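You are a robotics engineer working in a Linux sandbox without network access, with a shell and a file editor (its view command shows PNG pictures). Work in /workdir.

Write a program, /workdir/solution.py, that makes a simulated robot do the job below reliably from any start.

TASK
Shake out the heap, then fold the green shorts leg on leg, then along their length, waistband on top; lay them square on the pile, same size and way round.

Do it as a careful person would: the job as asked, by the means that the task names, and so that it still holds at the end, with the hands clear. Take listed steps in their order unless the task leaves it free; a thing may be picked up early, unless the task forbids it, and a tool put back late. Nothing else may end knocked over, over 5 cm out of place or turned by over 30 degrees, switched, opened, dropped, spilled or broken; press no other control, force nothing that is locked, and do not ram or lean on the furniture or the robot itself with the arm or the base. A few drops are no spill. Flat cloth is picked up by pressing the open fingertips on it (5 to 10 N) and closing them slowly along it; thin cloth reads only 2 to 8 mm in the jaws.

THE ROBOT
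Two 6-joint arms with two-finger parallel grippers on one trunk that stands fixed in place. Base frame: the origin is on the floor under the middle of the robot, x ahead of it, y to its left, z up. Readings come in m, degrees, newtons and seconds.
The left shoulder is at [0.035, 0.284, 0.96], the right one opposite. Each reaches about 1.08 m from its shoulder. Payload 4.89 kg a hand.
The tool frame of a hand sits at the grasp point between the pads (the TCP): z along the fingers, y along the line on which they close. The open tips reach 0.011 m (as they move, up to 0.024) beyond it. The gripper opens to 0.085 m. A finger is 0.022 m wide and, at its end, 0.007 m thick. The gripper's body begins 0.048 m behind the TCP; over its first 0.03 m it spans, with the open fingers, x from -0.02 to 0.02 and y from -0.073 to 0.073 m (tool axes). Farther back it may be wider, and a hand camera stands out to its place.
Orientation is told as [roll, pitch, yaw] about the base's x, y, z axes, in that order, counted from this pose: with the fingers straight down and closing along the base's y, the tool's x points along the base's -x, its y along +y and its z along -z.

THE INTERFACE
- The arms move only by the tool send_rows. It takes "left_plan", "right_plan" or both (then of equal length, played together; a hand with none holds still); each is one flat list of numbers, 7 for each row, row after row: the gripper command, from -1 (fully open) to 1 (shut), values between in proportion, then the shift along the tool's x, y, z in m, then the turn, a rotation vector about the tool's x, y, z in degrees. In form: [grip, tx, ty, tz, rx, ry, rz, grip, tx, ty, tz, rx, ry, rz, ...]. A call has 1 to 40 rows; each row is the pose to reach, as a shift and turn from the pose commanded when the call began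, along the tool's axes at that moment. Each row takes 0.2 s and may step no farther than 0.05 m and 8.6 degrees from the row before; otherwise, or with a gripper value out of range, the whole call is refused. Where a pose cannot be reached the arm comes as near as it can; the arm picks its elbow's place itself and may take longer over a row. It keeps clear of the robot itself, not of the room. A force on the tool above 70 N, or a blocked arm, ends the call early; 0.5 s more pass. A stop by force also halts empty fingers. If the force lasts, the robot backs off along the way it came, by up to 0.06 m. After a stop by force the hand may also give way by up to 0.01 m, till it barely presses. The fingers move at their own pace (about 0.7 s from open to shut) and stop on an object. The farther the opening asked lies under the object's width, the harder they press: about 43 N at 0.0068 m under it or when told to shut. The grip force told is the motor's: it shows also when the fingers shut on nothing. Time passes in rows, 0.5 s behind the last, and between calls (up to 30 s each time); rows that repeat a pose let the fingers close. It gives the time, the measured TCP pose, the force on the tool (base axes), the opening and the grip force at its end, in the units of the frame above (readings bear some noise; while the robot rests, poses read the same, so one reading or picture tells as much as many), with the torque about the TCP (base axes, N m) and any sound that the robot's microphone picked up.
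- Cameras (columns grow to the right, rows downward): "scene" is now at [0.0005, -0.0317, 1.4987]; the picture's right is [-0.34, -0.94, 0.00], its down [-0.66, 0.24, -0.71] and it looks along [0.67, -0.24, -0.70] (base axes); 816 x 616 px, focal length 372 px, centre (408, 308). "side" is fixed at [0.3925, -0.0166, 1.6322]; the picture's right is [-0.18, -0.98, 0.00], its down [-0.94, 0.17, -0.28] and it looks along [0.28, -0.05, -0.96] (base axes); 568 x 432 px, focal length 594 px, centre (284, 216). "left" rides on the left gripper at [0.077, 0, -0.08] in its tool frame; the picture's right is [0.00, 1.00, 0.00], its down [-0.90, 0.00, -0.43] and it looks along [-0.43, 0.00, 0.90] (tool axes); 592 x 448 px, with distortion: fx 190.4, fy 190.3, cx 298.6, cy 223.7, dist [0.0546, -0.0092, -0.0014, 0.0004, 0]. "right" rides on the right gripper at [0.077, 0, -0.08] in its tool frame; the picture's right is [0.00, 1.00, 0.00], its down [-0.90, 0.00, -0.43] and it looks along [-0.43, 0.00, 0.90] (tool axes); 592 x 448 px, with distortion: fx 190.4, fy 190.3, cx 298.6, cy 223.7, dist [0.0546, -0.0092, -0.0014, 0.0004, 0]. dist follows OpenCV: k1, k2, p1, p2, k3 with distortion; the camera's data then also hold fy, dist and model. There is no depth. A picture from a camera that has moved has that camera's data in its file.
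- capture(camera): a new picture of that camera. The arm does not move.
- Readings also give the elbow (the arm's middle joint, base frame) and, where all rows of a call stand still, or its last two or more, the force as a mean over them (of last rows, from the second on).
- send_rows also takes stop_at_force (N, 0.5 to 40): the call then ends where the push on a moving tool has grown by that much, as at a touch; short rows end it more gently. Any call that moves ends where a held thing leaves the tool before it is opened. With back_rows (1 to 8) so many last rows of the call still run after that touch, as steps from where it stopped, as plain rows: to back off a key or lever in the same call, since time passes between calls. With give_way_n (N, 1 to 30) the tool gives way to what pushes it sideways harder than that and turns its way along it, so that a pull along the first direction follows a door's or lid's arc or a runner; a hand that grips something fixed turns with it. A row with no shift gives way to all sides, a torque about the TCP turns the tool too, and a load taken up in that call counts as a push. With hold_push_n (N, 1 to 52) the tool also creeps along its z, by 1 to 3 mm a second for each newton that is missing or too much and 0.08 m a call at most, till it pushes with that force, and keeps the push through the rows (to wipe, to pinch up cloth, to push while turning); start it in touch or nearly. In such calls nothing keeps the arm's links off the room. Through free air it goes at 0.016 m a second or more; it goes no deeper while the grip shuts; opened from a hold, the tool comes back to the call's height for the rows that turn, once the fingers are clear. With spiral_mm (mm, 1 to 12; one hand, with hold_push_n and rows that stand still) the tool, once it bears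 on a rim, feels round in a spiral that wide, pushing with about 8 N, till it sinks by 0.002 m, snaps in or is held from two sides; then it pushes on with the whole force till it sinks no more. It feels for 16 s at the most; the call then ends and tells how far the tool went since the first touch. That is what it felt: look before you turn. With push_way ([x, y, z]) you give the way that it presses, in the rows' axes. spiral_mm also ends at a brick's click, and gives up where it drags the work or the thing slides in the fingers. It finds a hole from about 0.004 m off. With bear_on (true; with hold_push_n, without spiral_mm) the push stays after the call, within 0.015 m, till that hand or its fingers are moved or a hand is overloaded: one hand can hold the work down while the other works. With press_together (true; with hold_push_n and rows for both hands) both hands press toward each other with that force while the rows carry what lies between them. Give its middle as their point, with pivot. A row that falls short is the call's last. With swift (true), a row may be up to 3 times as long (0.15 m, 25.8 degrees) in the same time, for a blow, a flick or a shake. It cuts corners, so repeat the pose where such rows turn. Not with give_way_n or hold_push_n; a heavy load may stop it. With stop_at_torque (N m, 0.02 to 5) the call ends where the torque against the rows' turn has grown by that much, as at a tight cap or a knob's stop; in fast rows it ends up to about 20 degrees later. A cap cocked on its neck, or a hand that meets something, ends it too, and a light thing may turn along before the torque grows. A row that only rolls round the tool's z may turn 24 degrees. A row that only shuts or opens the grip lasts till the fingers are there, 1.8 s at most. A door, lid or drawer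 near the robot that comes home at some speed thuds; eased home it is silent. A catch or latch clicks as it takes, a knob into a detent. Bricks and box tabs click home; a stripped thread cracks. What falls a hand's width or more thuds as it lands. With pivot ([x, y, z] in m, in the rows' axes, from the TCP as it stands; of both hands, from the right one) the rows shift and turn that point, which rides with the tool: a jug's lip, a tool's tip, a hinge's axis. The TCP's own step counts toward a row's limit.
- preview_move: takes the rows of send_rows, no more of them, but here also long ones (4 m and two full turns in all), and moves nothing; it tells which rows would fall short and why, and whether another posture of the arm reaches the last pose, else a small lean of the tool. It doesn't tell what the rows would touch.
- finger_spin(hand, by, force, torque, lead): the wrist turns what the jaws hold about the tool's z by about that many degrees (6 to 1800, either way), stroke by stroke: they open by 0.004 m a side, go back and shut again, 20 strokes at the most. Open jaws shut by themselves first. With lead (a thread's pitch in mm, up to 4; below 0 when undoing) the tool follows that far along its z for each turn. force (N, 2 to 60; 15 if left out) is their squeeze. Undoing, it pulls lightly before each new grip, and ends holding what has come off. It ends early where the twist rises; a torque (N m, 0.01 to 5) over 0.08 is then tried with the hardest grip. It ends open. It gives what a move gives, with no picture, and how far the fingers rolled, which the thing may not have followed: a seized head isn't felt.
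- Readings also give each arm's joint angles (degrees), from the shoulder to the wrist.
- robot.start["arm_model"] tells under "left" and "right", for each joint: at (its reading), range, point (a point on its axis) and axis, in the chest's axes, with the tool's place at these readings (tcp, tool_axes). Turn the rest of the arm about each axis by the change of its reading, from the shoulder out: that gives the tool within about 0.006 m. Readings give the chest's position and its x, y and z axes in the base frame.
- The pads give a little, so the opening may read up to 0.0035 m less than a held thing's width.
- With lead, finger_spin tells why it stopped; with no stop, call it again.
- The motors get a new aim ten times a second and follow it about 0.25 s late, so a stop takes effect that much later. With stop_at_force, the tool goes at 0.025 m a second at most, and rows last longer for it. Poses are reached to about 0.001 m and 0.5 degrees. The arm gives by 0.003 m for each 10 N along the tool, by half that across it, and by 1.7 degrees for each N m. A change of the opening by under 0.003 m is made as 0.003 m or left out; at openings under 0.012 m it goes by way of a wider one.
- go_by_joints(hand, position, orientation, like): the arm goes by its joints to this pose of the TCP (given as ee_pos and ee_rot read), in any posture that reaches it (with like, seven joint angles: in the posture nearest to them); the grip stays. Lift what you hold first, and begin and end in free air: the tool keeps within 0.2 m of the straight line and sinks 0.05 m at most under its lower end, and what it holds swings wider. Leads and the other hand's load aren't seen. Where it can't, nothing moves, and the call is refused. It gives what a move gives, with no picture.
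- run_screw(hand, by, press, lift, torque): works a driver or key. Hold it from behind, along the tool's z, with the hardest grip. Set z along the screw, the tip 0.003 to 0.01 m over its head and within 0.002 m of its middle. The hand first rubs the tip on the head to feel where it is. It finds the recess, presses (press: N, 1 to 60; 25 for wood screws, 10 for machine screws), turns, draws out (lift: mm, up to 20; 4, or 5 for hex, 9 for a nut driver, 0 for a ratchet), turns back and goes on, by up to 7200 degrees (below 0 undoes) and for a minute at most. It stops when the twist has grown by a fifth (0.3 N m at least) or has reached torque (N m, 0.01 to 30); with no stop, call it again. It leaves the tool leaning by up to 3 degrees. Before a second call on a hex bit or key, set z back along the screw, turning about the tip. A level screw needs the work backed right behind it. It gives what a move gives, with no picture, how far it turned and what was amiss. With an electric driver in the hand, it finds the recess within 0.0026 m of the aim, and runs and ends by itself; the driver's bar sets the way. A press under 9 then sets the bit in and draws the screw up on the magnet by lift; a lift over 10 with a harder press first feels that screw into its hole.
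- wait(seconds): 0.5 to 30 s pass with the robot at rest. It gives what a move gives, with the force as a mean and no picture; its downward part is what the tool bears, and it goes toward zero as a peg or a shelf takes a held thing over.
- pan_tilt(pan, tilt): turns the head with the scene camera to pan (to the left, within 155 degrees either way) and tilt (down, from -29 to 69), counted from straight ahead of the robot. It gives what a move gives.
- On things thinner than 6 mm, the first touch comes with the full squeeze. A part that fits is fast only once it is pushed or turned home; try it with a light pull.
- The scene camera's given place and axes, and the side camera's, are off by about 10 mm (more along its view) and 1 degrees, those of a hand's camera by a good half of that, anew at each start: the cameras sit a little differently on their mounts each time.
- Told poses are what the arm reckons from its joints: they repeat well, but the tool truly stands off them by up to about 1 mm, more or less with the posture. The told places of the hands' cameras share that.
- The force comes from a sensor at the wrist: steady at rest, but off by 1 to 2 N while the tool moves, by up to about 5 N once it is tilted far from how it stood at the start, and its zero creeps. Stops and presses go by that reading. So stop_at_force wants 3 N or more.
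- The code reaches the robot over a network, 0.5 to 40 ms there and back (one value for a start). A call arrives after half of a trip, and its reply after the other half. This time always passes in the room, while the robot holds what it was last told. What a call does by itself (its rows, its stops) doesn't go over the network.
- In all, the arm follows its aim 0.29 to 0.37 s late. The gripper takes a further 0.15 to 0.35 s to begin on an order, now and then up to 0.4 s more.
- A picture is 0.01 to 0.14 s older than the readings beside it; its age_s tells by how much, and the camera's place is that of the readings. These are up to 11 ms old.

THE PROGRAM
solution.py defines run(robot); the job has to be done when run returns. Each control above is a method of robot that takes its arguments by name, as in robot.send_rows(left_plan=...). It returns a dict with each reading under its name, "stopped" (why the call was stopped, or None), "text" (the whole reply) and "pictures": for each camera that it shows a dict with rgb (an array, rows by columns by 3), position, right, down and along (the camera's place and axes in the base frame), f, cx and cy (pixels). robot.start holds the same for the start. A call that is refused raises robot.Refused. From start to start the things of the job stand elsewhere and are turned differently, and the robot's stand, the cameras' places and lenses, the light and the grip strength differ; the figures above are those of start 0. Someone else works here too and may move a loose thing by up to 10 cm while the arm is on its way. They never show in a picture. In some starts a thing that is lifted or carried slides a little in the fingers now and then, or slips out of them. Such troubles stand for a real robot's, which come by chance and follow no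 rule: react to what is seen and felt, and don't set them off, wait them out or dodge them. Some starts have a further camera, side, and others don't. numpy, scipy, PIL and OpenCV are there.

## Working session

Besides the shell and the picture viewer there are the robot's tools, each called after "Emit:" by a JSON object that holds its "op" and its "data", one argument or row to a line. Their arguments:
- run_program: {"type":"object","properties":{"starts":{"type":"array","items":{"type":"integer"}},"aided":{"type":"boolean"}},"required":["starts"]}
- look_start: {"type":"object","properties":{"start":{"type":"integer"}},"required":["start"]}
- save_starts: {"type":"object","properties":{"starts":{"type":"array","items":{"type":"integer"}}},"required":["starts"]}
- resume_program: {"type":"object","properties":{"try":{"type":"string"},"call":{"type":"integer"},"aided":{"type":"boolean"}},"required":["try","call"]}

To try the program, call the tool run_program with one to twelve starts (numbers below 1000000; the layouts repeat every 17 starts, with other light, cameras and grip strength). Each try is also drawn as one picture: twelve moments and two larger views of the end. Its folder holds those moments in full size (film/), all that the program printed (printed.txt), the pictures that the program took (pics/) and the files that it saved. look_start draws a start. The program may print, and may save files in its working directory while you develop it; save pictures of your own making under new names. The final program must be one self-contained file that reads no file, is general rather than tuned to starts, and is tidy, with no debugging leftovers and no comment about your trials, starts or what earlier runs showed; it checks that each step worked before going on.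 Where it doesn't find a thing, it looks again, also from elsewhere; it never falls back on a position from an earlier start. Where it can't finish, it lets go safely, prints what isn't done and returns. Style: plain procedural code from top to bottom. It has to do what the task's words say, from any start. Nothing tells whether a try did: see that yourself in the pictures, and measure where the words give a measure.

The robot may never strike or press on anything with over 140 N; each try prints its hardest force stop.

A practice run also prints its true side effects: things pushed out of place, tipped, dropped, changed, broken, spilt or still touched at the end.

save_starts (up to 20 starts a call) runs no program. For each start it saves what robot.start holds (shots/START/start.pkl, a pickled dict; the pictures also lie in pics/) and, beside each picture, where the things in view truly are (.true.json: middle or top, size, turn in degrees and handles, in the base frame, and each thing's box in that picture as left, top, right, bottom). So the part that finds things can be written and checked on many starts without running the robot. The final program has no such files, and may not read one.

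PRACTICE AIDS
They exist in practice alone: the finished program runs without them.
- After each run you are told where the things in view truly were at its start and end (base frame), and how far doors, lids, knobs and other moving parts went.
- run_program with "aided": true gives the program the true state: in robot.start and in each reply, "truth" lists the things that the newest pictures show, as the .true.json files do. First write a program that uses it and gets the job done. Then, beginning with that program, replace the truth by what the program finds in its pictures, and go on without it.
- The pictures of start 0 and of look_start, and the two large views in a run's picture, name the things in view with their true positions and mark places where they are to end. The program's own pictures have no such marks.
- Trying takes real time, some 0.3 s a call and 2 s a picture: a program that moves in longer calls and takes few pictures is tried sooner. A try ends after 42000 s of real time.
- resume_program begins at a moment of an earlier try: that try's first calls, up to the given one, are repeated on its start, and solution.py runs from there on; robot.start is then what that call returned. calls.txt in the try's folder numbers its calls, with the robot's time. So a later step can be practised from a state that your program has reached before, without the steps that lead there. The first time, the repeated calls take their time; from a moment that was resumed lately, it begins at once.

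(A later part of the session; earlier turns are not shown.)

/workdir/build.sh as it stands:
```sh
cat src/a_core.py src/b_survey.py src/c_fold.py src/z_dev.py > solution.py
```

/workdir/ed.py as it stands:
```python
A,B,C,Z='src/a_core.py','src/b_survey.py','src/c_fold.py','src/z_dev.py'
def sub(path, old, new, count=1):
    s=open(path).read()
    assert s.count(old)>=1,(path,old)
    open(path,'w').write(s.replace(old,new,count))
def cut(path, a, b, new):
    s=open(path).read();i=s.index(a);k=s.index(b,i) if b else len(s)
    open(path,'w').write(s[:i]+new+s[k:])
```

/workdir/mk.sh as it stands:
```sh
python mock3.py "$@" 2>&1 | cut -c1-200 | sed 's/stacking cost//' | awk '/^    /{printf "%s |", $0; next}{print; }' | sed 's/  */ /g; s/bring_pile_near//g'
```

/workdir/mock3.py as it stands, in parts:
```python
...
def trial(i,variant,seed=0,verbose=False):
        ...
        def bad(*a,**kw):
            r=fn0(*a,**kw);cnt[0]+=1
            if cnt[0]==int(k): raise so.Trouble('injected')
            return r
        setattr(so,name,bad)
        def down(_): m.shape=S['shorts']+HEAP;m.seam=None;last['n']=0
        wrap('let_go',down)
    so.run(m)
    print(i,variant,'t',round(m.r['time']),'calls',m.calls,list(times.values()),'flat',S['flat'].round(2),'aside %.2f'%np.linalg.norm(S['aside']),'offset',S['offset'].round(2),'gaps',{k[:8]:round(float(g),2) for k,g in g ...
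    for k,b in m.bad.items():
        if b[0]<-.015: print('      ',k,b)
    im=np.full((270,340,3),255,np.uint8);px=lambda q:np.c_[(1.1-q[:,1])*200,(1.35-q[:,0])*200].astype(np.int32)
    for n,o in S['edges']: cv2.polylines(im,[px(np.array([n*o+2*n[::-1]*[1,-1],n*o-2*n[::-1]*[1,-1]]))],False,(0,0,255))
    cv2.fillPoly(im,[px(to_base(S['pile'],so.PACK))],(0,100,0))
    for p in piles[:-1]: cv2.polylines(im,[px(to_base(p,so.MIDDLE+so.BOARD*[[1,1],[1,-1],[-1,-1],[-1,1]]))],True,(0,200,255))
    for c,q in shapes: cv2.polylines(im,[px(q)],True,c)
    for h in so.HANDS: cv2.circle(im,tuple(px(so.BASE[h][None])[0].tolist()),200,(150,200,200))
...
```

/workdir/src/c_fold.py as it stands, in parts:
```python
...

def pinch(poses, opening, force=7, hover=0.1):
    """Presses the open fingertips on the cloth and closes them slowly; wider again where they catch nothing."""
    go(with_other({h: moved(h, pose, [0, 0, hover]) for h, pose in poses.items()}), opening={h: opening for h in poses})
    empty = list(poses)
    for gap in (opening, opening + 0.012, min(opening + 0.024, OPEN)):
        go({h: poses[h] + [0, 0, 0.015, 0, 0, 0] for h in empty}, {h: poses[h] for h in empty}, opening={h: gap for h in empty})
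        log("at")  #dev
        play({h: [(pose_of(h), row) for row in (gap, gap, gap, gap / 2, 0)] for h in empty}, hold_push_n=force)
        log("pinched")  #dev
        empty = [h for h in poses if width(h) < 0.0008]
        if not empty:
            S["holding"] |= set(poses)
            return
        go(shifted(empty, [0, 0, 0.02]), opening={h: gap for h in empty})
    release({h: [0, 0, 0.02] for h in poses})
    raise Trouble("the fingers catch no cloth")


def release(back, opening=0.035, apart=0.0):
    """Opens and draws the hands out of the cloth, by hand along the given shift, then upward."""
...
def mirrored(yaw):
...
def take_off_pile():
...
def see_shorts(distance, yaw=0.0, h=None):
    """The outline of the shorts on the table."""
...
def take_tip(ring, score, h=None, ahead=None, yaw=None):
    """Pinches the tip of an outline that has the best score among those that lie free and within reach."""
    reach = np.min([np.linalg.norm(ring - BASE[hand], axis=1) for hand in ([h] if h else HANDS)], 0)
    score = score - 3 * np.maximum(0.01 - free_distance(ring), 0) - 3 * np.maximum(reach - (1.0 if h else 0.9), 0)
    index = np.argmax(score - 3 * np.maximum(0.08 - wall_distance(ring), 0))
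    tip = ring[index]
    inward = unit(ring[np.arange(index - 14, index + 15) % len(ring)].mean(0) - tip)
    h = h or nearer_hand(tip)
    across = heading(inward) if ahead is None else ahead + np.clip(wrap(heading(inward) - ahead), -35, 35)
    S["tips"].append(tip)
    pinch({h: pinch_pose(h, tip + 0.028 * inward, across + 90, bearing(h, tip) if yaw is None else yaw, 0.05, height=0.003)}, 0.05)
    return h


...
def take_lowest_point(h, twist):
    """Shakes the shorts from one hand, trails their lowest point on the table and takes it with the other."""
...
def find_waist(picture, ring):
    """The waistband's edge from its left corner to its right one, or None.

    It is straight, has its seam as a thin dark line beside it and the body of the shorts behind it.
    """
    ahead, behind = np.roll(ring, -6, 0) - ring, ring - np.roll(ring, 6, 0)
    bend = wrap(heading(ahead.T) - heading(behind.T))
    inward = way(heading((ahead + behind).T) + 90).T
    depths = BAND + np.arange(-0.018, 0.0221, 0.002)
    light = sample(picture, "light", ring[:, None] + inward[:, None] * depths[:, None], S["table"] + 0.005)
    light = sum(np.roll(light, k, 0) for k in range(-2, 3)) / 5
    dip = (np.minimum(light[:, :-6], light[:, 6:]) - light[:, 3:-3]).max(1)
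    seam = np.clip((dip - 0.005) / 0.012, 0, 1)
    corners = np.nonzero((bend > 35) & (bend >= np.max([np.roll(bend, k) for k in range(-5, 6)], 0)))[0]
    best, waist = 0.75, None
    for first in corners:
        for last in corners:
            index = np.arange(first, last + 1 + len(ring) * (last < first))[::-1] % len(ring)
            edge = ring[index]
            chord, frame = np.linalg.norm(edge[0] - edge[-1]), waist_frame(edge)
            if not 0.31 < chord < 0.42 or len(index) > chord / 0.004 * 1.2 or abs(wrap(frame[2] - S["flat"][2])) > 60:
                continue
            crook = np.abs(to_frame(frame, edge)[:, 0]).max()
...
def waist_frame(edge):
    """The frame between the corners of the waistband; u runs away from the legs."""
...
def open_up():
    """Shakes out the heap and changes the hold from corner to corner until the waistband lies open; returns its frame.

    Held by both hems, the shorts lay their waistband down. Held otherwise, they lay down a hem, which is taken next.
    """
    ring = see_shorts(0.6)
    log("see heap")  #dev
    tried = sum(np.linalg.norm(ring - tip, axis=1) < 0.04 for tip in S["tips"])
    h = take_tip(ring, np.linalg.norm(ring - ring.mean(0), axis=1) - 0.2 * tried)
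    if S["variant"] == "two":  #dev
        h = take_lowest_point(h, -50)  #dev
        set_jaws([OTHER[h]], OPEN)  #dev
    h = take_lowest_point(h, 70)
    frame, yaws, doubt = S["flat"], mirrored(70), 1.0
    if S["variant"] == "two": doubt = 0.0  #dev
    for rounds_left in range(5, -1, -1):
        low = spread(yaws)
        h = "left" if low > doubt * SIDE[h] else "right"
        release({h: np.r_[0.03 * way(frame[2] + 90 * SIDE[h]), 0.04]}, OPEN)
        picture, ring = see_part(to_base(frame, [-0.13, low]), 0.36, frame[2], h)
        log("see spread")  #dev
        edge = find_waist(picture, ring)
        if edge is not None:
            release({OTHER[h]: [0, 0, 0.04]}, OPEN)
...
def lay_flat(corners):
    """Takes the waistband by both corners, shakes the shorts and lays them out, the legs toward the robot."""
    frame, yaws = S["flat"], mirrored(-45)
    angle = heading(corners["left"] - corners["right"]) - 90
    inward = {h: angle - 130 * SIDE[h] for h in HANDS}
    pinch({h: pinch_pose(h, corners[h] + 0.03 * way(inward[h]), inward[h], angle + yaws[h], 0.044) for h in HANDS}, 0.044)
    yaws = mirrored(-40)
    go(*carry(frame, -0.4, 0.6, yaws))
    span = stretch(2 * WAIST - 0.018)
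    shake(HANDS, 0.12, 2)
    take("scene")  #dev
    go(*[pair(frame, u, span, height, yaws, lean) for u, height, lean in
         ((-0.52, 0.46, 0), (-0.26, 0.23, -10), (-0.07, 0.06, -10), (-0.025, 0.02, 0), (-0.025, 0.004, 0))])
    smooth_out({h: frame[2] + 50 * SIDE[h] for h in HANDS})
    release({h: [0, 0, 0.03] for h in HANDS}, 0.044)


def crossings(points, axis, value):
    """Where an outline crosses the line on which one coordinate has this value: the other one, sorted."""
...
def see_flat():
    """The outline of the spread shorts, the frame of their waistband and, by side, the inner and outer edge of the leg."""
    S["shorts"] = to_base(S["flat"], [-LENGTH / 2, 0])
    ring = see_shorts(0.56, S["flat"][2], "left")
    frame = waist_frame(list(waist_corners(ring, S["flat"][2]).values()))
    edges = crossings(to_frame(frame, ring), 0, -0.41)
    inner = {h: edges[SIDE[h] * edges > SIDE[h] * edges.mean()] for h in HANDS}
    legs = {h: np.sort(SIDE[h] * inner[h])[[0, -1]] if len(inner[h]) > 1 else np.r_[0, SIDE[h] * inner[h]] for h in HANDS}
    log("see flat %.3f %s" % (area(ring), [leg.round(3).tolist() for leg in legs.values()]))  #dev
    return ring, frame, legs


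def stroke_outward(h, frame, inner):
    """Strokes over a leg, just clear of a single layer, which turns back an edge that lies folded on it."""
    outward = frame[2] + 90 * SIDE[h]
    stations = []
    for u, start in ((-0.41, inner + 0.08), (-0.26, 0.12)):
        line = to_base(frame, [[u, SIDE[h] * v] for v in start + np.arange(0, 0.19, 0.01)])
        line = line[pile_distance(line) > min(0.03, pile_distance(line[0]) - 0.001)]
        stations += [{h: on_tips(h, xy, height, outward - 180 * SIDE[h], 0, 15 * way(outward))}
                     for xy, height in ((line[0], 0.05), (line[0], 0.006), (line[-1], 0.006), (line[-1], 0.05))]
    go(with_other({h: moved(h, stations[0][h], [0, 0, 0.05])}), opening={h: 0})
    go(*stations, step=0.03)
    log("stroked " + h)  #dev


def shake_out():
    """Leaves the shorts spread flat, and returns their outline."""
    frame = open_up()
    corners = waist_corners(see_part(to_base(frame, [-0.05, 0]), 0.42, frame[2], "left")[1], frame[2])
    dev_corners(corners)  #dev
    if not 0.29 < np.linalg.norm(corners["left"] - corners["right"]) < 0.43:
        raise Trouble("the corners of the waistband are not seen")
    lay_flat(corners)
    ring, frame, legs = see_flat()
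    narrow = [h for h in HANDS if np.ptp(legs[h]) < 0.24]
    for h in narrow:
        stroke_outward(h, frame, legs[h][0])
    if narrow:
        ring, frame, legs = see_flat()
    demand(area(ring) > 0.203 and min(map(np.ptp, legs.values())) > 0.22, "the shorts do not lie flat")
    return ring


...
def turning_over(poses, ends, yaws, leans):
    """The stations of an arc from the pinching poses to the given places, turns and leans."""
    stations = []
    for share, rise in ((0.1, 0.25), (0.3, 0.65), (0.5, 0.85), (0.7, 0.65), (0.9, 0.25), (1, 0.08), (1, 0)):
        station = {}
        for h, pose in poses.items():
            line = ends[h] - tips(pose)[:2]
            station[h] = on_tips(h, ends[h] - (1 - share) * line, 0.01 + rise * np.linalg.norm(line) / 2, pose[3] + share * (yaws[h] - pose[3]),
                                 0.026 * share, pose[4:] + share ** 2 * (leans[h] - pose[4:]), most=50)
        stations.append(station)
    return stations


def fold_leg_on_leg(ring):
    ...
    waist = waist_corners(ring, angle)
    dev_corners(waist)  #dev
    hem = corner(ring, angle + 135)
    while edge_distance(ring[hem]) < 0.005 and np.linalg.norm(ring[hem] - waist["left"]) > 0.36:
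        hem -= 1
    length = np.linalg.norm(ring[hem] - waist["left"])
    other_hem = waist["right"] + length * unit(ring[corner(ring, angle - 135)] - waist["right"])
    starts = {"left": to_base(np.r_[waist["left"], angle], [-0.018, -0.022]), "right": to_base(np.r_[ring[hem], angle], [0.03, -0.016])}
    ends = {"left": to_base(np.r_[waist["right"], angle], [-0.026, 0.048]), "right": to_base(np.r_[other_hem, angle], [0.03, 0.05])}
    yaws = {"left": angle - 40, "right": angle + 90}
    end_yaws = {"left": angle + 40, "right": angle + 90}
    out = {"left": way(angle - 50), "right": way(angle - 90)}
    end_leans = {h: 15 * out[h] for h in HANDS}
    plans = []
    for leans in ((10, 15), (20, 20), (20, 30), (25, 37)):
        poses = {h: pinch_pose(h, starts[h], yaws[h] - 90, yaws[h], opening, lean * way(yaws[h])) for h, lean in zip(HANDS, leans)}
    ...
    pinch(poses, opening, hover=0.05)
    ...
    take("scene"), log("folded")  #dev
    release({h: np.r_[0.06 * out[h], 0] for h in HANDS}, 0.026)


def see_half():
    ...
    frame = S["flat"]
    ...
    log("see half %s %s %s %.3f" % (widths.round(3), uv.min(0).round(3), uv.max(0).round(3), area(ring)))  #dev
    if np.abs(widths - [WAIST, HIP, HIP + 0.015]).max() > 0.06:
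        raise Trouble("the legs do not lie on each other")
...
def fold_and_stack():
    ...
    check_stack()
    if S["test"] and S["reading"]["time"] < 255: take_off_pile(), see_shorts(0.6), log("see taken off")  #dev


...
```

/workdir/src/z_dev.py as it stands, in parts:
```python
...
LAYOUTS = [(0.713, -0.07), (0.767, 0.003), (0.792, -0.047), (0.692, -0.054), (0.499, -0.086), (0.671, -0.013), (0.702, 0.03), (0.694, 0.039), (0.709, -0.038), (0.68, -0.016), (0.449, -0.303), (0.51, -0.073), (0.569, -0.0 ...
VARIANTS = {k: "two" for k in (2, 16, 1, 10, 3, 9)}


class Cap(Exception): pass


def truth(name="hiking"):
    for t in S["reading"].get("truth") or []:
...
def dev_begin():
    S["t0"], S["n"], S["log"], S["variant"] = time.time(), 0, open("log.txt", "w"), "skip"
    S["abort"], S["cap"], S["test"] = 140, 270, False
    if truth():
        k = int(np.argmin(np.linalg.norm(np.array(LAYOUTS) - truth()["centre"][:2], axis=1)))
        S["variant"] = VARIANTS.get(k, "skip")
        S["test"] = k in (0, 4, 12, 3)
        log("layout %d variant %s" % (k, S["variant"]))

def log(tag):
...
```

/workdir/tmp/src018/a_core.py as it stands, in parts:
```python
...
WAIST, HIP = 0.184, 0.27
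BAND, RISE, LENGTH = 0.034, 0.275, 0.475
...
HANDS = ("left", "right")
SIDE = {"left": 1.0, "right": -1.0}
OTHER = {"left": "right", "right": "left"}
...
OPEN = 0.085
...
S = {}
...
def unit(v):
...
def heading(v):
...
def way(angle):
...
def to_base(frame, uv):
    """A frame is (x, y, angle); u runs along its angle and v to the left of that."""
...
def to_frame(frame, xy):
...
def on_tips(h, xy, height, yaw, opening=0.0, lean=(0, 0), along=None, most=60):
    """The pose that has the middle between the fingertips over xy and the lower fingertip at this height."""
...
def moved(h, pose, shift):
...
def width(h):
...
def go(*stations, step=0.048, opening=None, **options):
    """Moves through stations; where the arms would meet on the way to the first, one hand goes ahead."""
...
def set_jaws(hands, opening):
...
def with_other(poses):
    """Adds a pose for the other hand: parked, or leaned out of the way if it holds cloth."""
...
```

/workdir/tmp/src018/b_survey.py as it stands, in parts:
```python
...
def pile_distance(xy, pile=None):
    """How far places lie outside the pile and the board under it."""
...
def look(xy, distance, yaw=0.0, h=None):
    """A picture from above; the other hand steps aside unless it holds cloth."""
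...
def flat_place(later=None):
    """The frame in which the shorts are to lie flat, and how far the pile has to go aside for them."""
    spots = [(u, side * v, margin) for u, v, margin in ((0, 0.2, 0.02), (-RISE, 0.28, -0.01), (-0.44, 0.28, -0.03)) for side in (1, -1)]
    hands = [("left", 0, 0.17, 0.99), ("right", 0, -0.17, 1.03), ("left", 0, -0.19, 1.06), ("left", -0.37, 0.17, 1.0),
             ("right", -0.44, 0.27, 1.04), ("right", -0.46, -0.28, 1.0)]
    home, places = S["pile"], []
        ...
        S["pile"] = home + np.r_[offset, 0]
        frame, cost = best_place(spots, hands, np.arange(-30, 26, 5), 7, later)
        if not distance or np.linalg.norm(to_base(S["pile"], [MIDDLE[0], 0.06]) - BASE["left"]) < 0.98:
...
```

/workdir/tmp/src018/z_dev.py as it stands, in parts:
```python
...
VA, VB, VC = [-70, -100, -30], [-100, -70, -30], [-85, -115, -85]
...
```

```bash
cd /workdir; mkdir -p tmp/src019; cp src/*.py tmp/src019/; python - <<'E'
from ed import *
# take_tip: inward normal
sub(C,"    inward = unit(ring[np.arange(index - 14, index + 15) % len(ring)].mean(0) - tip)\n",
      "    inward = way(heading(ring[(index + 14) % len(ring)] - ring[index - 14]) + 90)\n")
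# pinch with a least thickness
sub(C,'def pinch(poses, opening, force=7, hover=0.1):\n    """Presses the open fingertips on the cloth and closes them slowly; wider again where they catch nothing."""',
      'def pinch(poses, opening, force=7, hover=0.1, least=0.0008):\n    """Presses the open fingertips on the cloth and closes them slowly; wider again where they catch too little."""')
sub(C,"        empty = [h for h in poses if width(h) < 0.0008]\n        if not empty:\n","        empty = [h for h in poses if width(h) < (least if gap == opening else 0.0008)]\n        if not empty:\n")
sub(C,"for h in HANDS}, 0.044)\n    yaws = mirrored(-40)","for h in HANDS}, 0.044,\n          least=0.0026)\n    yaws = mirrored(-40)")
sub(C,'''    if S["variant"] == "two":  #dev
        h = take_lowest_point(h, -50)  #dev
        set_jaws([OTHER[h]], OPEN)  #dev
''','''    h = take_lowest_point(h, -50)
    set_jaws([OTHER[h]], OPEN)
''')
sub(C,'mirrored(70), 1.0\n    if S["variant"] == "two": doubt = 0.0  #dev\n','mirrored(70), 0.0\n')
sub(C,'''    if S["test"] and S["reading"]["time"] < 255: take_off_pile(), see_shorts(0.6), log("see taken off")  #dev\n''','')
sub(C,"depths = BAND + np.arange(-0.018, 0.0221, 0.002)","depths = BAND + np.arange(-0.014, 0.0341, 0.002)")
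E
sh build.sh; python fw.py | cut -c1-170 | tail -60; grep -h -A0 "^\[pinched" runs/01[89]_start*/log.txt | awk '{print $(NF-14), $NF}' | head -0
```

```text
018_start54#16 edge -2.63 seam 0.15 chord 0.338 crook 0.022 filled 0.10 | W 0.340 over 0.028 cd 0.004 0.009 ang 12 
018_start51#15 edge 0.27 seam 0.37 chord 0.331 crook 0.035 filled 0.99 | W 0.306 over -0.002 cd 0.018 0.002 ang 9 
017_start50#21 edge 0.39 seam 0.60 chord 0.386 crook 0.019 filled 0.94 | W 0.282 over 0.115 cd 0.030 0.009 ang -40 
018_start60#17 edge 0.42 seam 0.82 chord 0.333 crook 0.036 filled 0.90 | W 0.305 over -0.015 cd 0.003 0.001 ang 8 
017_start40#20 edge 0.47 seam 1.00 chord 0.331 crook 0.028 filled 0.85 | W 0.190 over 0.040 cd 0.037 0.016 ang 55 
019_start82#17 edge 0.56 seam 0.80 chord 0.319 crook 0.033 filled 0.96 | W 0.080 over 0.279 cd 0.009 0.017 ang 47 
018_start65#20 edge 0.67 seam 0.91 chord 0.370 crook 0.050 filled 0.99 | W 0.285 over 0.030 cd 0.005 0.005 ang 9 
018_start63#16 edge 0.68 seam 0.85 chord 0.396 crook 0.045 filled 0.98 | W 0.251 over 0.038 cd 0.001 0.039 ang -1 
017_start37#15 edge 0.76 seam 0.81 chord 0.398 crook 0.019 filled 1.00 | W 0.358 over 0.037 cd 0.025 0.020 ang -6 [0.022 0.035]
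019_start84#15 edge 0.77 seam 0.78 chord 0.373 crook 0.015 filled 1.00 | W 0.337 over 0.038 cd 0.038 0.020 ang -9 [0.027 0.045]
017_start40#14 edge 0.78 seam 0.79 chord 0.381 crook 0.031 filled 1.00 | W 0.345 over 0.042 cd 0.002 0.026 ang 6 [0.037 0.005]
017_start48#15 edge 0.78 seam 1.00 chord 0.377 crook 0.031 filled 0.93 | W 0.370 over 0.032 cd 0.001 0.008 ang 32 [0.008 0.001]
018_start55#23 edge 0.80 seam 0.86 chord 0.405 crook 0.037 filled 1.00 | W 0.248 over 0.065 cd 0.044 0.002 ang 10 [0.122 0.259]
017_start39#15 edge 0.86 seam 0.93 chord 0.340 crook 0.018 filled 1.00 | W 0.345 over 0.020 cd 0.005 0.002 ang 17 [0.01  0.005]
018_start67#16 edge 0.89 seam 0.94 chord 0.354 crook 0.024 filled 1.00 | W 0.371 over 0.020 cd 0.002 0.010 ang 28 [0.04  0.005]
019_start78#15 edge 0.89 seam 1.00 chord 0.321 crook 0.010 filled 1.00 | W 0.303 over 0.006 cd 0.008 0.001 ang -6 [0.008 0.025]
019_start82#23 edge 0.90 seam 1.00 chord 0.324 crook 0.022 filled 1.00 | W 0.328 over 0.001 cd 0.008 0.004 ang -19 [0.014 0.007]
019_start68#23 edge 0.91 seam 1.00 chord 0.328 crook 0.009 filled 1.00 | W 0.332 over 0.001 cd 0.003 0.006 ang -4 [0.006 0.003]
018_start57#15 edge 0.95 seam 1.00 chord 0.374 crook 0.005 filled 0.98 | W 0.370 over 0.002 cd 0.003 0.001 ang 22 [0.003 0.003]
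016_start10#18 edge 0.96 seam 0.98 chord 0.384 crook 0.007 filled 1.00 | W 0.356 over -0.006 cd 0.010 0.008 ang 1 [0.017 0.017]
016_start4#14 edge 0.97 seam 1.00 chord 0.359 crook 0.024 filled 1.00 | W 0.361 over 0.029 cd 0.006 0.007 ang 5 [0.008 0.006]
018_start53#20 edge 0.97 seam 1.00 chord 0.389 crook 0.010 filled 1.00 | W 0.373 over 0.012 cd 0.003 0.014 ang -1 [0.024 0.013]
018_start58#16 edge 0.97 seam 1.00 chord 0.361 crook 0.015 filled 1.00 | W 0.360 over 0.017 cd 0.002 0.003 ang -18 [0.003 0.005]
019_start69#15 edge 0.97 seam 1.00 chord 0.389 crook 0.006 filled 1.00 | W 0.374 over 0.004 cd 0.005 0.005 ang 1 [0.008 0.009]
019_start74#18 edge 0.97 seam 1.00 chord 0.360 crook 0.011 filled 1.00 | W 0.357 over 0.012 cd 0.004 0.006 ang -3 [0.004 0.007]
016_start0#14 edge 0.98 seam 1.00 chord 0.365 crook 0.014 filled 1.00 | W 0.362 over 0.011 cd 0.009 0.002 ang -17 [0.013 0.01 ]
016_start1#15 edge 0.98 seam 1.00 chord 0.367 crook 0.005 filled 1.00 | W 0.367 over -0.000 cd 0.003 0.004 ang 4 [0.005 0.003]
016_start13#14 edge 0.98 seam 1.00 chord 0.363 crook 0.016 filled 1.00 | W 0.347 over -0.000 cd 0.003 0.008 ang 4 [0.012 0.006]
017_start36#18 edge 0.98 seam 1.00 chord 0.364 crook 0.019 filled 1.00 | W 0.353 over -0.009 cd 0.006 0.005 ang -20 [0.01  0.009]
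017_start42#14 edge 0.98 seam 1.00 chord 0.366 crook 0.005 filled 1.00 | W 0.367 over 0.000 cd 0.004 0.002 ang 18 [0.003 0.005]
019_start68#12 edge 0.98 seam 1.00 chord 0.367 crook 0.008 filled 1.00 | W 0.368 over 0.007 cd 0.002 0.001 ang 12 [0.001 0.002]
019_start77#16 edge 0.98 seam 1.00 chord 0.363 crook 0.006 filled 1.00 | W 0.351 over 0.004 cd 0.002 0.008 ang -2 [0.002 0.017]
019_start81#18 edge 0.98 seam 1.00 chord 0.365 crook 0.013 filled 1.00 | W 0.363 over 0.017 cd 0.002 0.004 ang -15 [0.002 0.008]
016_start3#15 edge 0.99 seam 1.00 chord 0.378 crook 0.009 filled 1.00 | W 0.366 over 0.004 cd 0.001 0.002 ang -18 [0.012 0.001]
016_start5#18 edge 0.99 seam 1.00 chord 0.380 crook 0.004 filled 1.00 | W 0.376 over 0.004 cd 0.003 0.005 ang 5 [0.008 0.003]
017_start47#22 edge 0.99 seam 1.00 chord 0.382 crook 0.004 filled 1.00 | W 0.374 over 0.006 cd 0.001 0.005 ang 8 [0.005 0.005]
017_start49#15 edge 0.99 seam 1.00 chord 0.370 crook 0.004 filled 1.00 | W 0.360 over 0.002 cd 0.001 0.002 ang 8 [0.01  0.001]
018_start52#27 edge 0.99 seam 1.00 chord 0.378 crook 0.024 filled 1.00 | W 0.367 over 0.020 cd 0.005 0.002 ang 1 [0.018 0.009]
019_start70#15 edge 0.99 seam 1.00 chord 0.382 crook 0.009 filled 1.00 | W 0.369 over 0.001 cd 0.002 0.005 ang 2 [0.007 0.013]
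019_start71#15 edge 0.99 seam 1.00 chord 0.382 crook 0.006 filled 1.00 | W 0.368 over -0.009 cd 0.009 0.012 ang 0 [0.019 0.009]
019_start72#12 edge 0.99 seam 1.00 chord 0.378 crook 0.006 filled 1.00 | W 0.365 over 0.013 cd 0.002 0.010 ang 22 [0.017 0.002]
019_start80#12 edge 0.99 seam 1.00 chord 0.371 crook 0.010 filled 1.00 | W 0.369 over 0.012 cd 0.001 0.006 ang 18 [0.006 0.001]
016_start12#17 edge 1.00 seam 1.00 chord 0.374 crook 0.007 filled 1.00 | W 0.360 over 0.010 cd 0.002 0.008 ang 1 [0.004 0.01 ]
016_start7#18 edge 1.00 seam 1.00 chord 0.374 crook 0.007 filled 1.00 | W 0.373 over 0.006 cd 0.002 0.003 ang 4 [0.003 0.002]awk: cmd. line:1: (FILENAME=- FNR=2) fatal: attempt to access field -13
```

```bash
cd /workdir; python - <<'E'
from ed import *
sub(C,"best, waist = 0.75, None","best, waist = 0.83, None")
sub(C,"edges = crossings(to_frame(frame, ring), 0, -0.41)","edges = crossings(to_frame(frame, ring), 0, -0.39)")
cut(C,"def stroke_outward","def shake_out",'''def stroke_outward(h, frame, starts, height, opening=0.0):
    """Strokes outward from places (u, v), just clear of the smooth cloth, which turns back an edge that lies folded on it."""
    outward = frame[2] + 90 * SIDE[h]
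    stations = []
    for u, start, end in starts:
        line = to_base(frame, [[u, SIDE[h] * v] for v in np.arange(start, end, 0.01)])
        line = line[pile_distance(line) > min(0.03, pile_distance(line[0]) - 0.001)]
        stations += [{h: on_tips(h, xy, z, outward - 180 * SIDE[h], opening, 15 * way(outward), way(outward))}
                     for xy, z in ((line[0], 0.06), (line[0], height), (line[-1], height), (line[-1], 0.06))]
    go(with_other({h: moved(h, stations[0][h], [0, 0, 0.05])}), opening={h: opening})
    go(*stations, step=0.03)
    log("stroked " + h)  #dev


''')
sub(C,"        stroke_outward(h, frame, legs[h][0])\n","        stroke_outward(h, frame, [(-0.41, legs[h][0] + 0.08, legs[h][0] + 0.27), (-0.26, 0.12, 0.31)], 0.006)\n")
E
sh build.sh; time sh mk.sh 10,12,14,16,0,13,11,15,4,2 two
```

```text
 look 0.42 [ 0. -0.12] |  0.47 [-0. -0.22] |  0.06 [0. 0.] |10 two t 236 calls 109 [17, 24, 30, 34, 95, 20, 18, 13, 15, 17] flat [ 0.77 -0.03 25. ] aside 0.10 offset [0. 0.] gaps {}
 look 0.48 [-0. -0.14] |  0.46 [ 0. -0.16] |  0.08 [0. 0.] |12 two t 223 calls 103 [16, 14, 30, 32, 96, 20, 18, 13, 14, 18] flat [ 0.86 -0.1 -30. ] aside 0.00 offset [-0. 0.] gaps {}
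 look 0.88 [-0.14 -0.12] |  0.98 [-0.14 -0.28] |  0.28 [0. 0.] |14 two t 247 calls 115 [16, 33, 30, 35, 97, 20, 18, 13, 16, 17] flat [0.99 0.14 0. ] aside 0.15 offset [-0. 0.] gaps {'fold_leg': 0.04}
 look 0.52 [-0.02 -0.18] |  0.57 [-0.02 -0.28] |  0.12 [0. 0.] |16 two t 237 calls 109 [15, 24, 30, 35, 96, 20, 18, 13, 15, 17] flat [0.99 0.14 0. ] aside 0.10 offset [-0. 0.] gaps {'fold_leg': 0.05}
 look 0.49 [-0. -0.18] |  0.49 [-0. -0.18] |  0.12 [0. 0.] |0 two t 224 calls 103 [16, 14, 30, 35, 95, 20, 18, 13, 15, 18] flat [0.92 0.1 5. ] aside 0.00 offset [-0. 0.] gaps {'open_up': 0.0, 'spread': 0.03}
 look 1.13 [ 0.16 -0.26] |  0.81 [ 0.16 -0.26] |  0.61 [0.04 0. ] |  0.27 [0. 0.] |13 two t 246 calls 115 [16, 29, 30, 34, 95, 20, 18, 13, 24, 17] flat [ 0.82 0.23 -5. ] aside 0.00 offset [-0. 0.] gaps {'fold_leg': 0.01, 'fold_ont': 0.03}
 look 0.55 [ 0.14 -0.04] |  0.55 [ 0.14 -0.04] |  0.13 [0. 0.] |11 two t 225 calls 103 [16, 18, 30, 34, 94, 20, 18, 13, 12, 18] flat [ 0.85 0.17 25. ] aside 0.00 offset [ 0. -0.] gaps {'fold_ont': 0.03}
 look 0.60 [-0.08 -0.12] |  0.66 [-0.08 -0.3 ] |  0.15 [0. 0.] |15 two t 236 calls 109 [15, 25, 30, 34, 95, 20, 19, 13, 16, 17] flat [0.9 0.2 5. ] aside 0.15 offset [-0.02 -0.01] gaps {'fold_leg': 0.03}
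 look 0.56 [ 0.16 -0.02] |  0.56 [ 0.16 -0.02] |  0.13 [0. 0.] |4 two t 228 calls 103 [16, 18, 30, 33, 98, 20, 18, 13, 13, 18] flat [ 0.83 0.12 20. ] aside 0.00 offset [-0. 0.] gaps {'fold_ont': 0.03}
 look 0.09 [0. 0.] |  0.45 [-0. -0.24] |  0.02 [0. 0.] |2 two t 235 calls 109 [16, 25, 30, 34, 96, 20, 18, 13, 15, 17] flat [0.96 0.08 0. ] aside 0.20 offset [ 0. -0.] gaps {}
real	2m0.749s
user	1m54.071s
sys	0m6.981s
```

View /workdir/tmp/a.png

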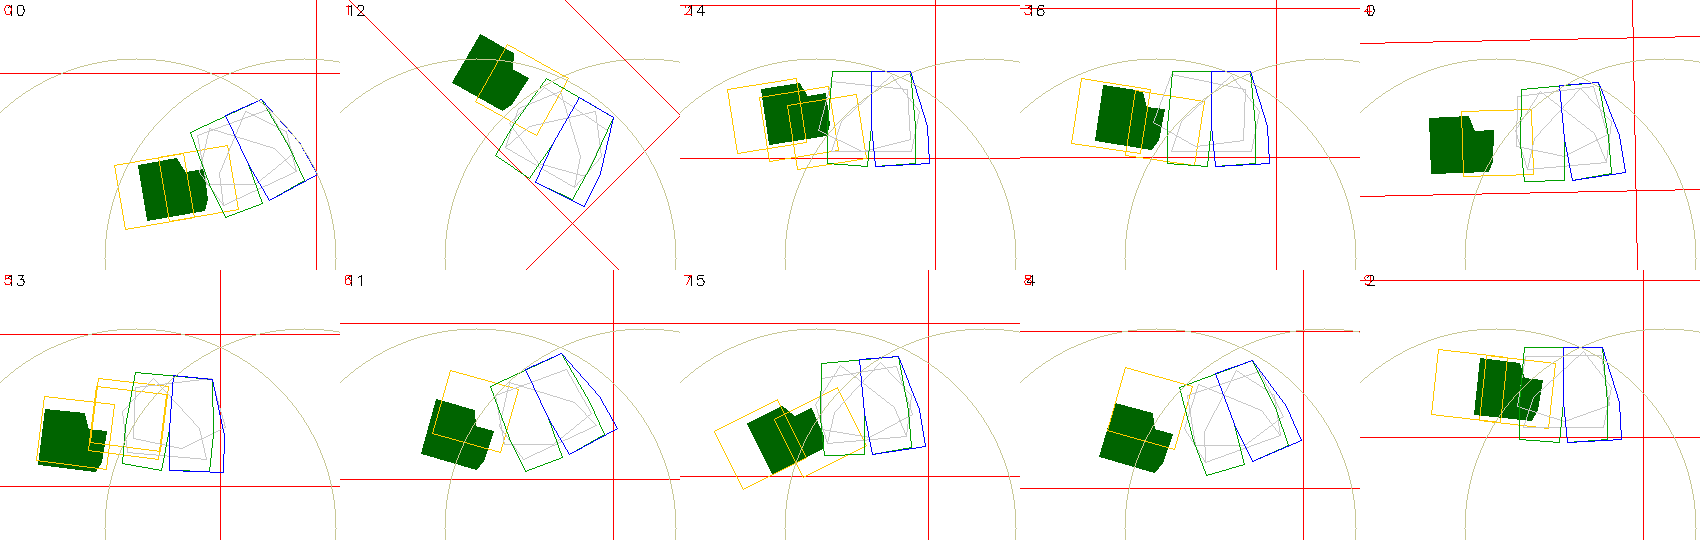

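```bash
cd /workdir; python - <<'E'
from ed import *
sub(B,"np.arange(-30, 26, 5), 7, later","np.arange(-45, 26, 5), 7, later")
sub(B,"for side in (1, -1)]\n    hands","for side in (1, -1)]\n    spots.append((-0.44, 0.26, 0.0))\n    hands")
cut(C,"    ends = {\"left\": to_base(np.r_[waist[\"right\"], angle]","    yaws = {\"left\": angle - 40",
'''    short = S["variant"]["short"]
    ends = {"left": to_base(np.r_[waist["right"], angle], [-0.026, short]), "right": to_base(np.r_[other_hem, angle], [0.03, short])}
''')
sub(C,"0.01 + rise * np.linalg.norm(line) / 2","0.018 + rise * np.linalg.norm(line) / 2")
sub(C,"(0.9, 0.25), (1, 0.08), (1, 0)):","(0.9, 0.25), (1, 0)):")
sub(C,"    release({h: np.r_[0.06 * out[h], 0] for h in HANDS}, 0.026)\n",'''    release({h: np.r_[0.015 * out[h], 0.03] for h in HANDS}, 0.03)
    frame = waist_frame(list(waist.values()))
    look(to_base(frame, [-LENGTH / 2, -0.13]), 0.53, angle, "left"), log("see raw")  #dev
    lines = {"hem": (-0.405, 0.11, 0.34), "waist": (-0.065, 0.04, 0.26), "hip": (-0.24, 0.05, 0.32)}
    lines = [lines[k] for k in S["variant"]["order"]]
    if S["variant"]["hold"]:
        iron(frame, lines, S["variant"]["height"], S["variant"]["opening"])
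    else:
        stroke_outward("right", frame, lines, S["variant"]["height"], S["variant"]["opening"])


def iron(frame, lines, height, opening):
    outward = frame[2] - 90
    for u, start, end in lines:
        hold = on_tips("left", to_base(frame, [max(u, -0.25) + (0.02 if u > -0.1 else 0), -0.015]) if u > -0.3 else to_base(frame, [u, -0.06]),
                       0.002, frame[2] - 90, 0.0, 25 * way(outward), way(outward))
        line = to_base(frame, [[u, -max(start, 0.065)], [u, -end]])
        path = [on_tips("right", xy, z, frame[2] + 90, opening, -lean * way(outward), way(outward))
                for xy, z, lean in ((line[0], 0.06, 25), (line[0], height, 25), (line[1], height, 10), (line[1], 0.06, 10))]
        above = hold + [0, 0, 0.06, 0, 0, 0]
        go({"left": above, "right": path[0]}, {"left": hold, "right": path[1]}, opening={"left": 0, "right": opening})
        log("holding")  #dev
        go({"right": path[2]}, {"left": above, "right": path[3]}, step=0.03)
    log("ironed")  #dev
''')
sub(C,'''    if np.abs(widths - [WAIST, HIP, HIP + 0.015]).max() > 0.06:''','''    if np.abs(widths - [WAIST, HIP, HIP]).max() > 0.06:''')
cut(Z,"VARIANTS = ","\n\n\nclass Cap",'''VA = dict(name="A", short=0.065, order=("hem", "waist", "hip"), hold=False, height=0.008, opening=0.0)
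VB = dict(name="B", short=0.075, order=("hip", "hem", "waist"), hold=False, height=0.008, opening=0.075)
VC = dict(name="C", short=0.062, order=("hip", "hem", "waist"), hold=True, height=0.006, opening=0.06)
VARIANTS = {0: VA, 4: VB, 8: VC, 2: VB, 5: VC, 7: VA, 10: VC, 11: VA, 12: VB, 14: VA, 15: VB, 16: VC, 1: VA, 3: VB, 6: VC, 9: VA, 13: VB}''')
sub(Z,'open("log.txt", "w"), "skip"','open("log.txt", "w"), VB')
sub(Z,'S["abort"], S["cap"], S["test"] = 140, 270, False','S["abort"], S["cap"] = 215, 330')
sub(Z,'''VARIANTS.get(k, "skip")
        S["test"] = k in (0, 4, 12, 3)
        log("layout %d variant %s" % (k, S["variant"]))''','''VARIANTS[k]
        log("layout %d variant %s" % (k, S["variant"]["name"]))''')
E
sh build.sh; time sh mk.sh 12,14,16,2,8,5,10 VC;  sh mk.sh 12,14,13 VB
```

```text
 look 0.46 [-0. -0.16] | fold_leg_on_leg gaps [ 0.28 0.28 0.24 0.21 0.18 0.15 0.12 0.09 0.08 0.07 0.07 0.08 0.07 0.07 0.08 0.05 0.02 -0.01] {'left': array([ 0.9 , -0.02, 0.82, -85. , 2.22, -25.4 ]), 'right': array([ 0.67, | fold_leg_on_leg gaps [ 0.28 0.29 0.29 0.3 0.31 0.32 0.33 0.35 0.37 0.39 0.41 0.41 0.41 0.39 0.35 0.31 0.28 0.24 0.21 0.18 0.15 0.12 0.1 0.08 0.06 0.04 0.03 0.01 -0.01] {'left': array([ 0.9 , -0.02 | fold_leg_on_leg gaps [ 0.28 0.27 0.23 0.2 0.16 0.13 0.1 0.07 0.04 0.03 0.03 0.03 0.05 0.07 0.1 0.11 0.1 0.1 0.11 0.11 0.11 0.1 0.1 0.1 0.08 0.05 0.03 0.01 -0.01] {'left': array([ 0.9 , -0.02, 0.82 | fold_leg_on_leg trouble the arms would meet |Not done: the arms would meet
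12 {'name': 'C', 'short': 0.062, 'order': ('hip', 'hem', 'waist'), 'hold': True, 'height': 0.006, 'opening': 0.06} t 159 calls 71 [16, 2, 30, 32, 95, 20, 19] flat [ 0.79 -0.17 -45. ] aside 0.00 off
 look 0.90 [-0.14 -0.12] |  0.98 [-0.14 -0.28] |  0.28 [0. 0.] |14 {'name': 'C', 'short': 0.062, 'order': ('hip', 'hem', 'waist'), 'hold': True, 'height': 0.006, 'opening': 0.06} t 266 calls 122 [16, 33, 30, 35, 97, 20, 19, 31, 16, 17] flat [ 1. 0.11 -5. ] asi
 look 0.52 [-0.02 -0.18] |  0.55 [-0. -0.3] |  0.12 [0. 0.] |16 {'name': 'C', 'short': 0.062, 'order': ('hip', 'hem', 'waist'), 'hold': True, 'height': 0.006, 'opening': 0.06} t 256 calls 116 [15, 24, 30, 35, 97, 20, 19, 31, 16, 17] flat [ 1. 0.12 -5. ] asi
 look 0.09 [0. 0.] |  0.45 [-0. -0.24] |  0.02 [0. 0.] |2 {'name': 'C', 'short': 0.062, 'order': ('hip', 'hem', 'waist'), 'hold': True, 'height': 0.006, 'opening': 0.06} t 254 calls 116 [16, 25, 30, 35, 96, 20, 18, 31, 15, 17] flat [ 0.97 0.06 -5. ] asid
 look 0.45 [-0.02 -0.12] |  0.53 [-0.04 -0.24] |  0.08 [0. 0.] |8 {'name': 'C', 'short': 0.062, 'order': ('hip', 'hem', 'waist'), 'hold': True, 'height': 0.006, 'opening': 0.06} t 255 calls 116 [16, 24, 30, 35, 96, 20, 19, 31, 15, 17] flat [0.95 0.09 0. ] aside 0
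 look 0.44 [ 0. -0.14] |  0.44 [ 0. -0.14] |  0.07 [0. 0.] |5 {'name': 'C', 'short': 0.062, 'order': ('hip', 'hem', 'waist'), 'hold': True, 'height': 0.006, 'opening': 0.06} t 244 calls 110 [15, 14, 30, 34, 99, 20, 18, 31, 14, 17] flat [0.93 0.06 0. ] aside 0
 look 0.42 [ 0. -0.12] |  0.47 [-0. -0.22] |  0.06 [0. 0.] |10 {'name': 'C', 'short': 0.062, 'order': ('hip', 'hem', 'waist'), 'hold': True, 'height': 0.006, 'opening': 0.06} t 255 calls 116 [17, 24, 30, 34, 95, 20, 18, 31, 15, 17] flat [ 0.77 -0.03 25. ] asi
 look 0.46 [-0. -0.16] | fold_leg_on_leg gaps [ 0.28 0.28 0.24 0.21 0.18 0.15 0.12 0.09 0.08 0.07 0.07 0.08 0.07 0.07 0.08 0.05 0.02 -0.01] {'left': array([ 0.9 , -0.02, 0.82, -85. , 2.22, -25.4 ]), 'right': array([ 0.67, | fold_leg_on_leg gaps [ 0.28 0.29 0.29 0.3 0.31 0.32 0.33 0.35 0.37 0.39 0.41 0.41 0.41 0.39 0.35 0.31 0.28 0.24 0.21 0.18 0.15 0.12 0.1 0.08 0.06 0.04 0.03 0.01 -0.01] {'left': array([ 0.9 , -0.02 | fold_leg_on_leg gaps [ 0.28 0.27 0.23 0.2 0.16 0.13 0.1 0.07 0.04 0.03 0.03 0.03 0.05 0.07 0.1 0.11 0.1 0.1 0.11 0.11 0.11 0.1 0.1 0.1 0.08 0.05 0.03 0.01 -0.01] {'left': array([ 0.9 , -0.02, 0.82 | fold_leg_on_leg trouble the arms would meet |Not done: the arms would meet
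12 {'name': 'B', 'short': 0.075, 'order': ('hip', 'hem', 'waist'), 'hold': False, 'height': 0.008, 'opening': 0.075} t 159 calls 71 [16, 2, 30, 32, 95, 20, 19] flat [ 0.79 -0.17 -45. ] aside 0.00 o
 look 0.90 [-0.14 -0.12] |  0.98 [-0.14 -0.28] |  0.28 [0. 0.] |14 {'name': 'B', 'short': 0.075, 'order': ('hip', 'hem', 'waist'), 'hold': False, 'height': 0.008, 'opening': 0.075} t 267 calls 119 [16, 33, 30, 35, 97, 20, 35, 31, 16, 17] flat [ 1. 0.11 -5. ] a
 look 1.32 [ 0.16 -0.26] |  0.81 [ 0.16 -0.26] |  0.61 [0.04 0. ] |  0.27 [0. 0.] |13 {'name': 'B', 'short': 0.075, 'order': ('hip', 'hem', 'waist'), 'hold': False, 'height': 0.008, 'opening': 0.075} t 266 calls 119 [16, 28, 30, 34, 95, 20, 34, 31, 24, 17] flat [ 0.82 0.23 -5. ] a
real	1m18.830s
user	1m13.486s
sys	0m5.278s
```

```bash
cd /workdir; python - <<'E'
from ed import *
sub(B,"np.arange(-45, 26, 5), 7, later","np.arange(-30, 26, 5), 7, later")
sub(B,"spots.append((-0.44, 0.26, 0.0))","spots.append((-0.44, 0.28, 0.01))")
E
sed -i "s/print(i,variant,'t'/print(i,'t'/" mock3.py; sh build.sh; time sh mk.sh 12,14,16,2,8,0,7,11,15,4 VB; grep -E "places|survey" runs/019_start80/log.txt | cut -c1-300; python tv.py 3 420 019 80:15,16,17,18 2>&1 | tail -1; ls runs/019_start80
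```

```text
 look 0.46 [-0. -0.16] |  0.46 [ 0. -0.16] |  0.08 [0. 0.] |12 t 244 calls 107 [16, 14, 30, 35, 97, 20, 35, 32, 14, 18] flat [ 0.87 -0.14 -30. ] aside 0.00 offset [-0. 0.] gaps {'fold_leg': 0.03}
 look 0.90 [-0.14 -0.12] |  0.98 [-0.14 -0.28] |  0.28 [0. 0.] |14 t 267 calls 119 [16, 33, 30, 35, 97, 20, 35, 31, 16, 17] flat [ 1. 0.11 -5. ] aside 0.15 offset [-0. 0.] gaps {'fold_leg': 0.05}
 look 0.52 [-0.02 -0.18] |  0.55 [-0. -0.3] |  0.12 [0. 0.] |16 t 257 calls 113 [15, 24, 30, 35, 97, 20, 35, 31, 16, 17] flat [ 1. 0.12 -5. ] aside 0.10 offset [ 0. -0.] gaps {'fold_leg': 0.05}
 ('stroke_outward', 'right') (-0.021, [0.93, 0.08, 0.77, 85.1, 4.27, 49.82]) | look 0.09 [0. 0.] |  0.45 [-0. -0.24] |  0.02 [0. 0.] |2 t 254 calls 113 [16, 25, 30, 35, 96, 20, 34, 31, 15, 17] flat [ 0.97 0.06 -5. ] aside 0.20 offset [ 0. -0.] gaps {}
 look 0.45 [-0.02 -0.12] |  0.53 [-0.04 -0.24] |  0.08 [0. 0.] |8 t 255 calls 113 [16, 24, 30, 35, 96, 20, 35, 31, 15, 17] flat [0.95 0.09 0. ] aside 0.15 offset [0. 0.] gaps {'fold_leg': 0.04}
 look 0.49 [-0. -0.18] |  0.49 [-0. -0.18] |  0.12 [0. 0.] |0 t 243 calls 107 [16, 14, 30, 35, 95, 20, 34, 31, 15, 18] flat [0.92 0.1 5. ] aside 0.00 offset [-0. 0.] gaps {'open_up': 0.0, 'spread': 0.03}
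 look 0.52 [-0.12 -0.04] |  0.62 [-0.12 -0.24] |  0.13 [0. 0.] |7 t 253 calls 113 [15, 24, 30, 34, 95, 20, 35, 31, 16, 18] flat [0.95 0.11 0. ] aside 0.20 offset [-0. 0.] gaps {}
 look 0.55 [ 0.14 -0.04] |  0.55 [ 0.14 -0.04] |  0.13 [0. 0.] |11 t 244 calls 107 [16, 18, 30, 34, 95, 20, 34, 31, 12, 18] flat [ 0.87 0.14 20. ] aside 0.00 offset [ 0. -0.] gaps {'fold_ont': 0.03}
 look 0.64 [-0.08 -0.12] |  0.70 [-0.08 -0.34] |  0.17 [0. 0.] |15 t 256 calls 113 [15, 26, 30, 34, 95, 20, 35, 31, 17, 17] flat [0.9 0.21 5. ] aside 0.20 offset [-0.02 -0.01] gaps {}
 look 0.56 [ 0.16 -0.02] |  0.56 [ 0.16 -0.02] |  0.13 [0. 0.] |4 t 247 calls 107 [16, 18, 30, 33, 98, 20, 35, 31, 13, 18] flat [ 0.85 0.09 15. ] aside 0.00 offset [-0. 0.] gaps {'fold_ont': 0.03}
[survey level 0.78 pile [  0.918   0.544 -28.763] edges [(135, -0.22), (-135, -0.13), (-45, 0.98)] work [ 0.56455379 -0.06397386]] real 77 t 26.1 | l [0.909, 0.304, 1.107, -72.562, 10.09, 0.22] f [0.2, 0.2, 0.4] w 0.0853 | r [0.52, -0.514, 1.101, 45.1, 0.071, 0.071] f [-0.7, -0.6, 0.0] w 0.0853
[places [(3.2, [0.86, 0.01, 25.0])]] real 77 t 26.1 | l [0.909, 0.304, 1.107, -72.562, 10.09, 0.22] f [0.2, 0.2, 0.4] w 0.0853 | r [0.52, -0.514, 1.101, 45.1, 0.071, 0.071] f [-0.7, -0.6, 0.0] w 0.0853
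[places [(3.6, [0.86, 0.01, 25.0])]] real 79 t 26.1 | l [0.909, 0.304, 1.107, -72.562, 10.09, 0.22] f [0.2, 0.2, 0.4] w 0.0853 | r [0.52, -0.514, 1.101, 45.1, 0.071, 0.071] f [-0.7, -0.6, 0.0] w 0.0853
calls.txt
film
film.png
log.txt
pics
printed.txt
snap_01_left_layout.pkl
snap_02_right_layout.pkl
snap_03_scene_layout.pkl
snap_04_left_touched.pkl
snap_05_left_pile.pkl
snap_06_left_places.pkl
snap_07_right_pile.pkl
snap_08_scene_shaken.pkl
snap_09_right_hang.pkl
snap_10_scene_shaken.pkl
snap_11_scene_spread.pkl
snap_12_left_released.pkl
snap_13_left_released.pkl
snap_14_scene_shaken.pkl
snap_15_left_released.pkl
snap_16_scene_pinched.pkl
snap_17_left_released.pkl
snap_18_scene_released.pkl
snap_19_left_see.pkl
snap_20_left_pushed.pkl
snap_21_left_stacking.pkl
snap_22_scene_stacking.pkl
snap_23_scene_stretched.pkl
snap_24_scene_pack.pkl
snap_25_left_released.pkl
snap_26_scene_released.pkl
snap_27_right_released.pkl
snap_28_left_see.pkl
snap_29_left_pushed.pkl
solution.py
real	2m1.481s
user	1m53.304s
sys	0m7.585s
```

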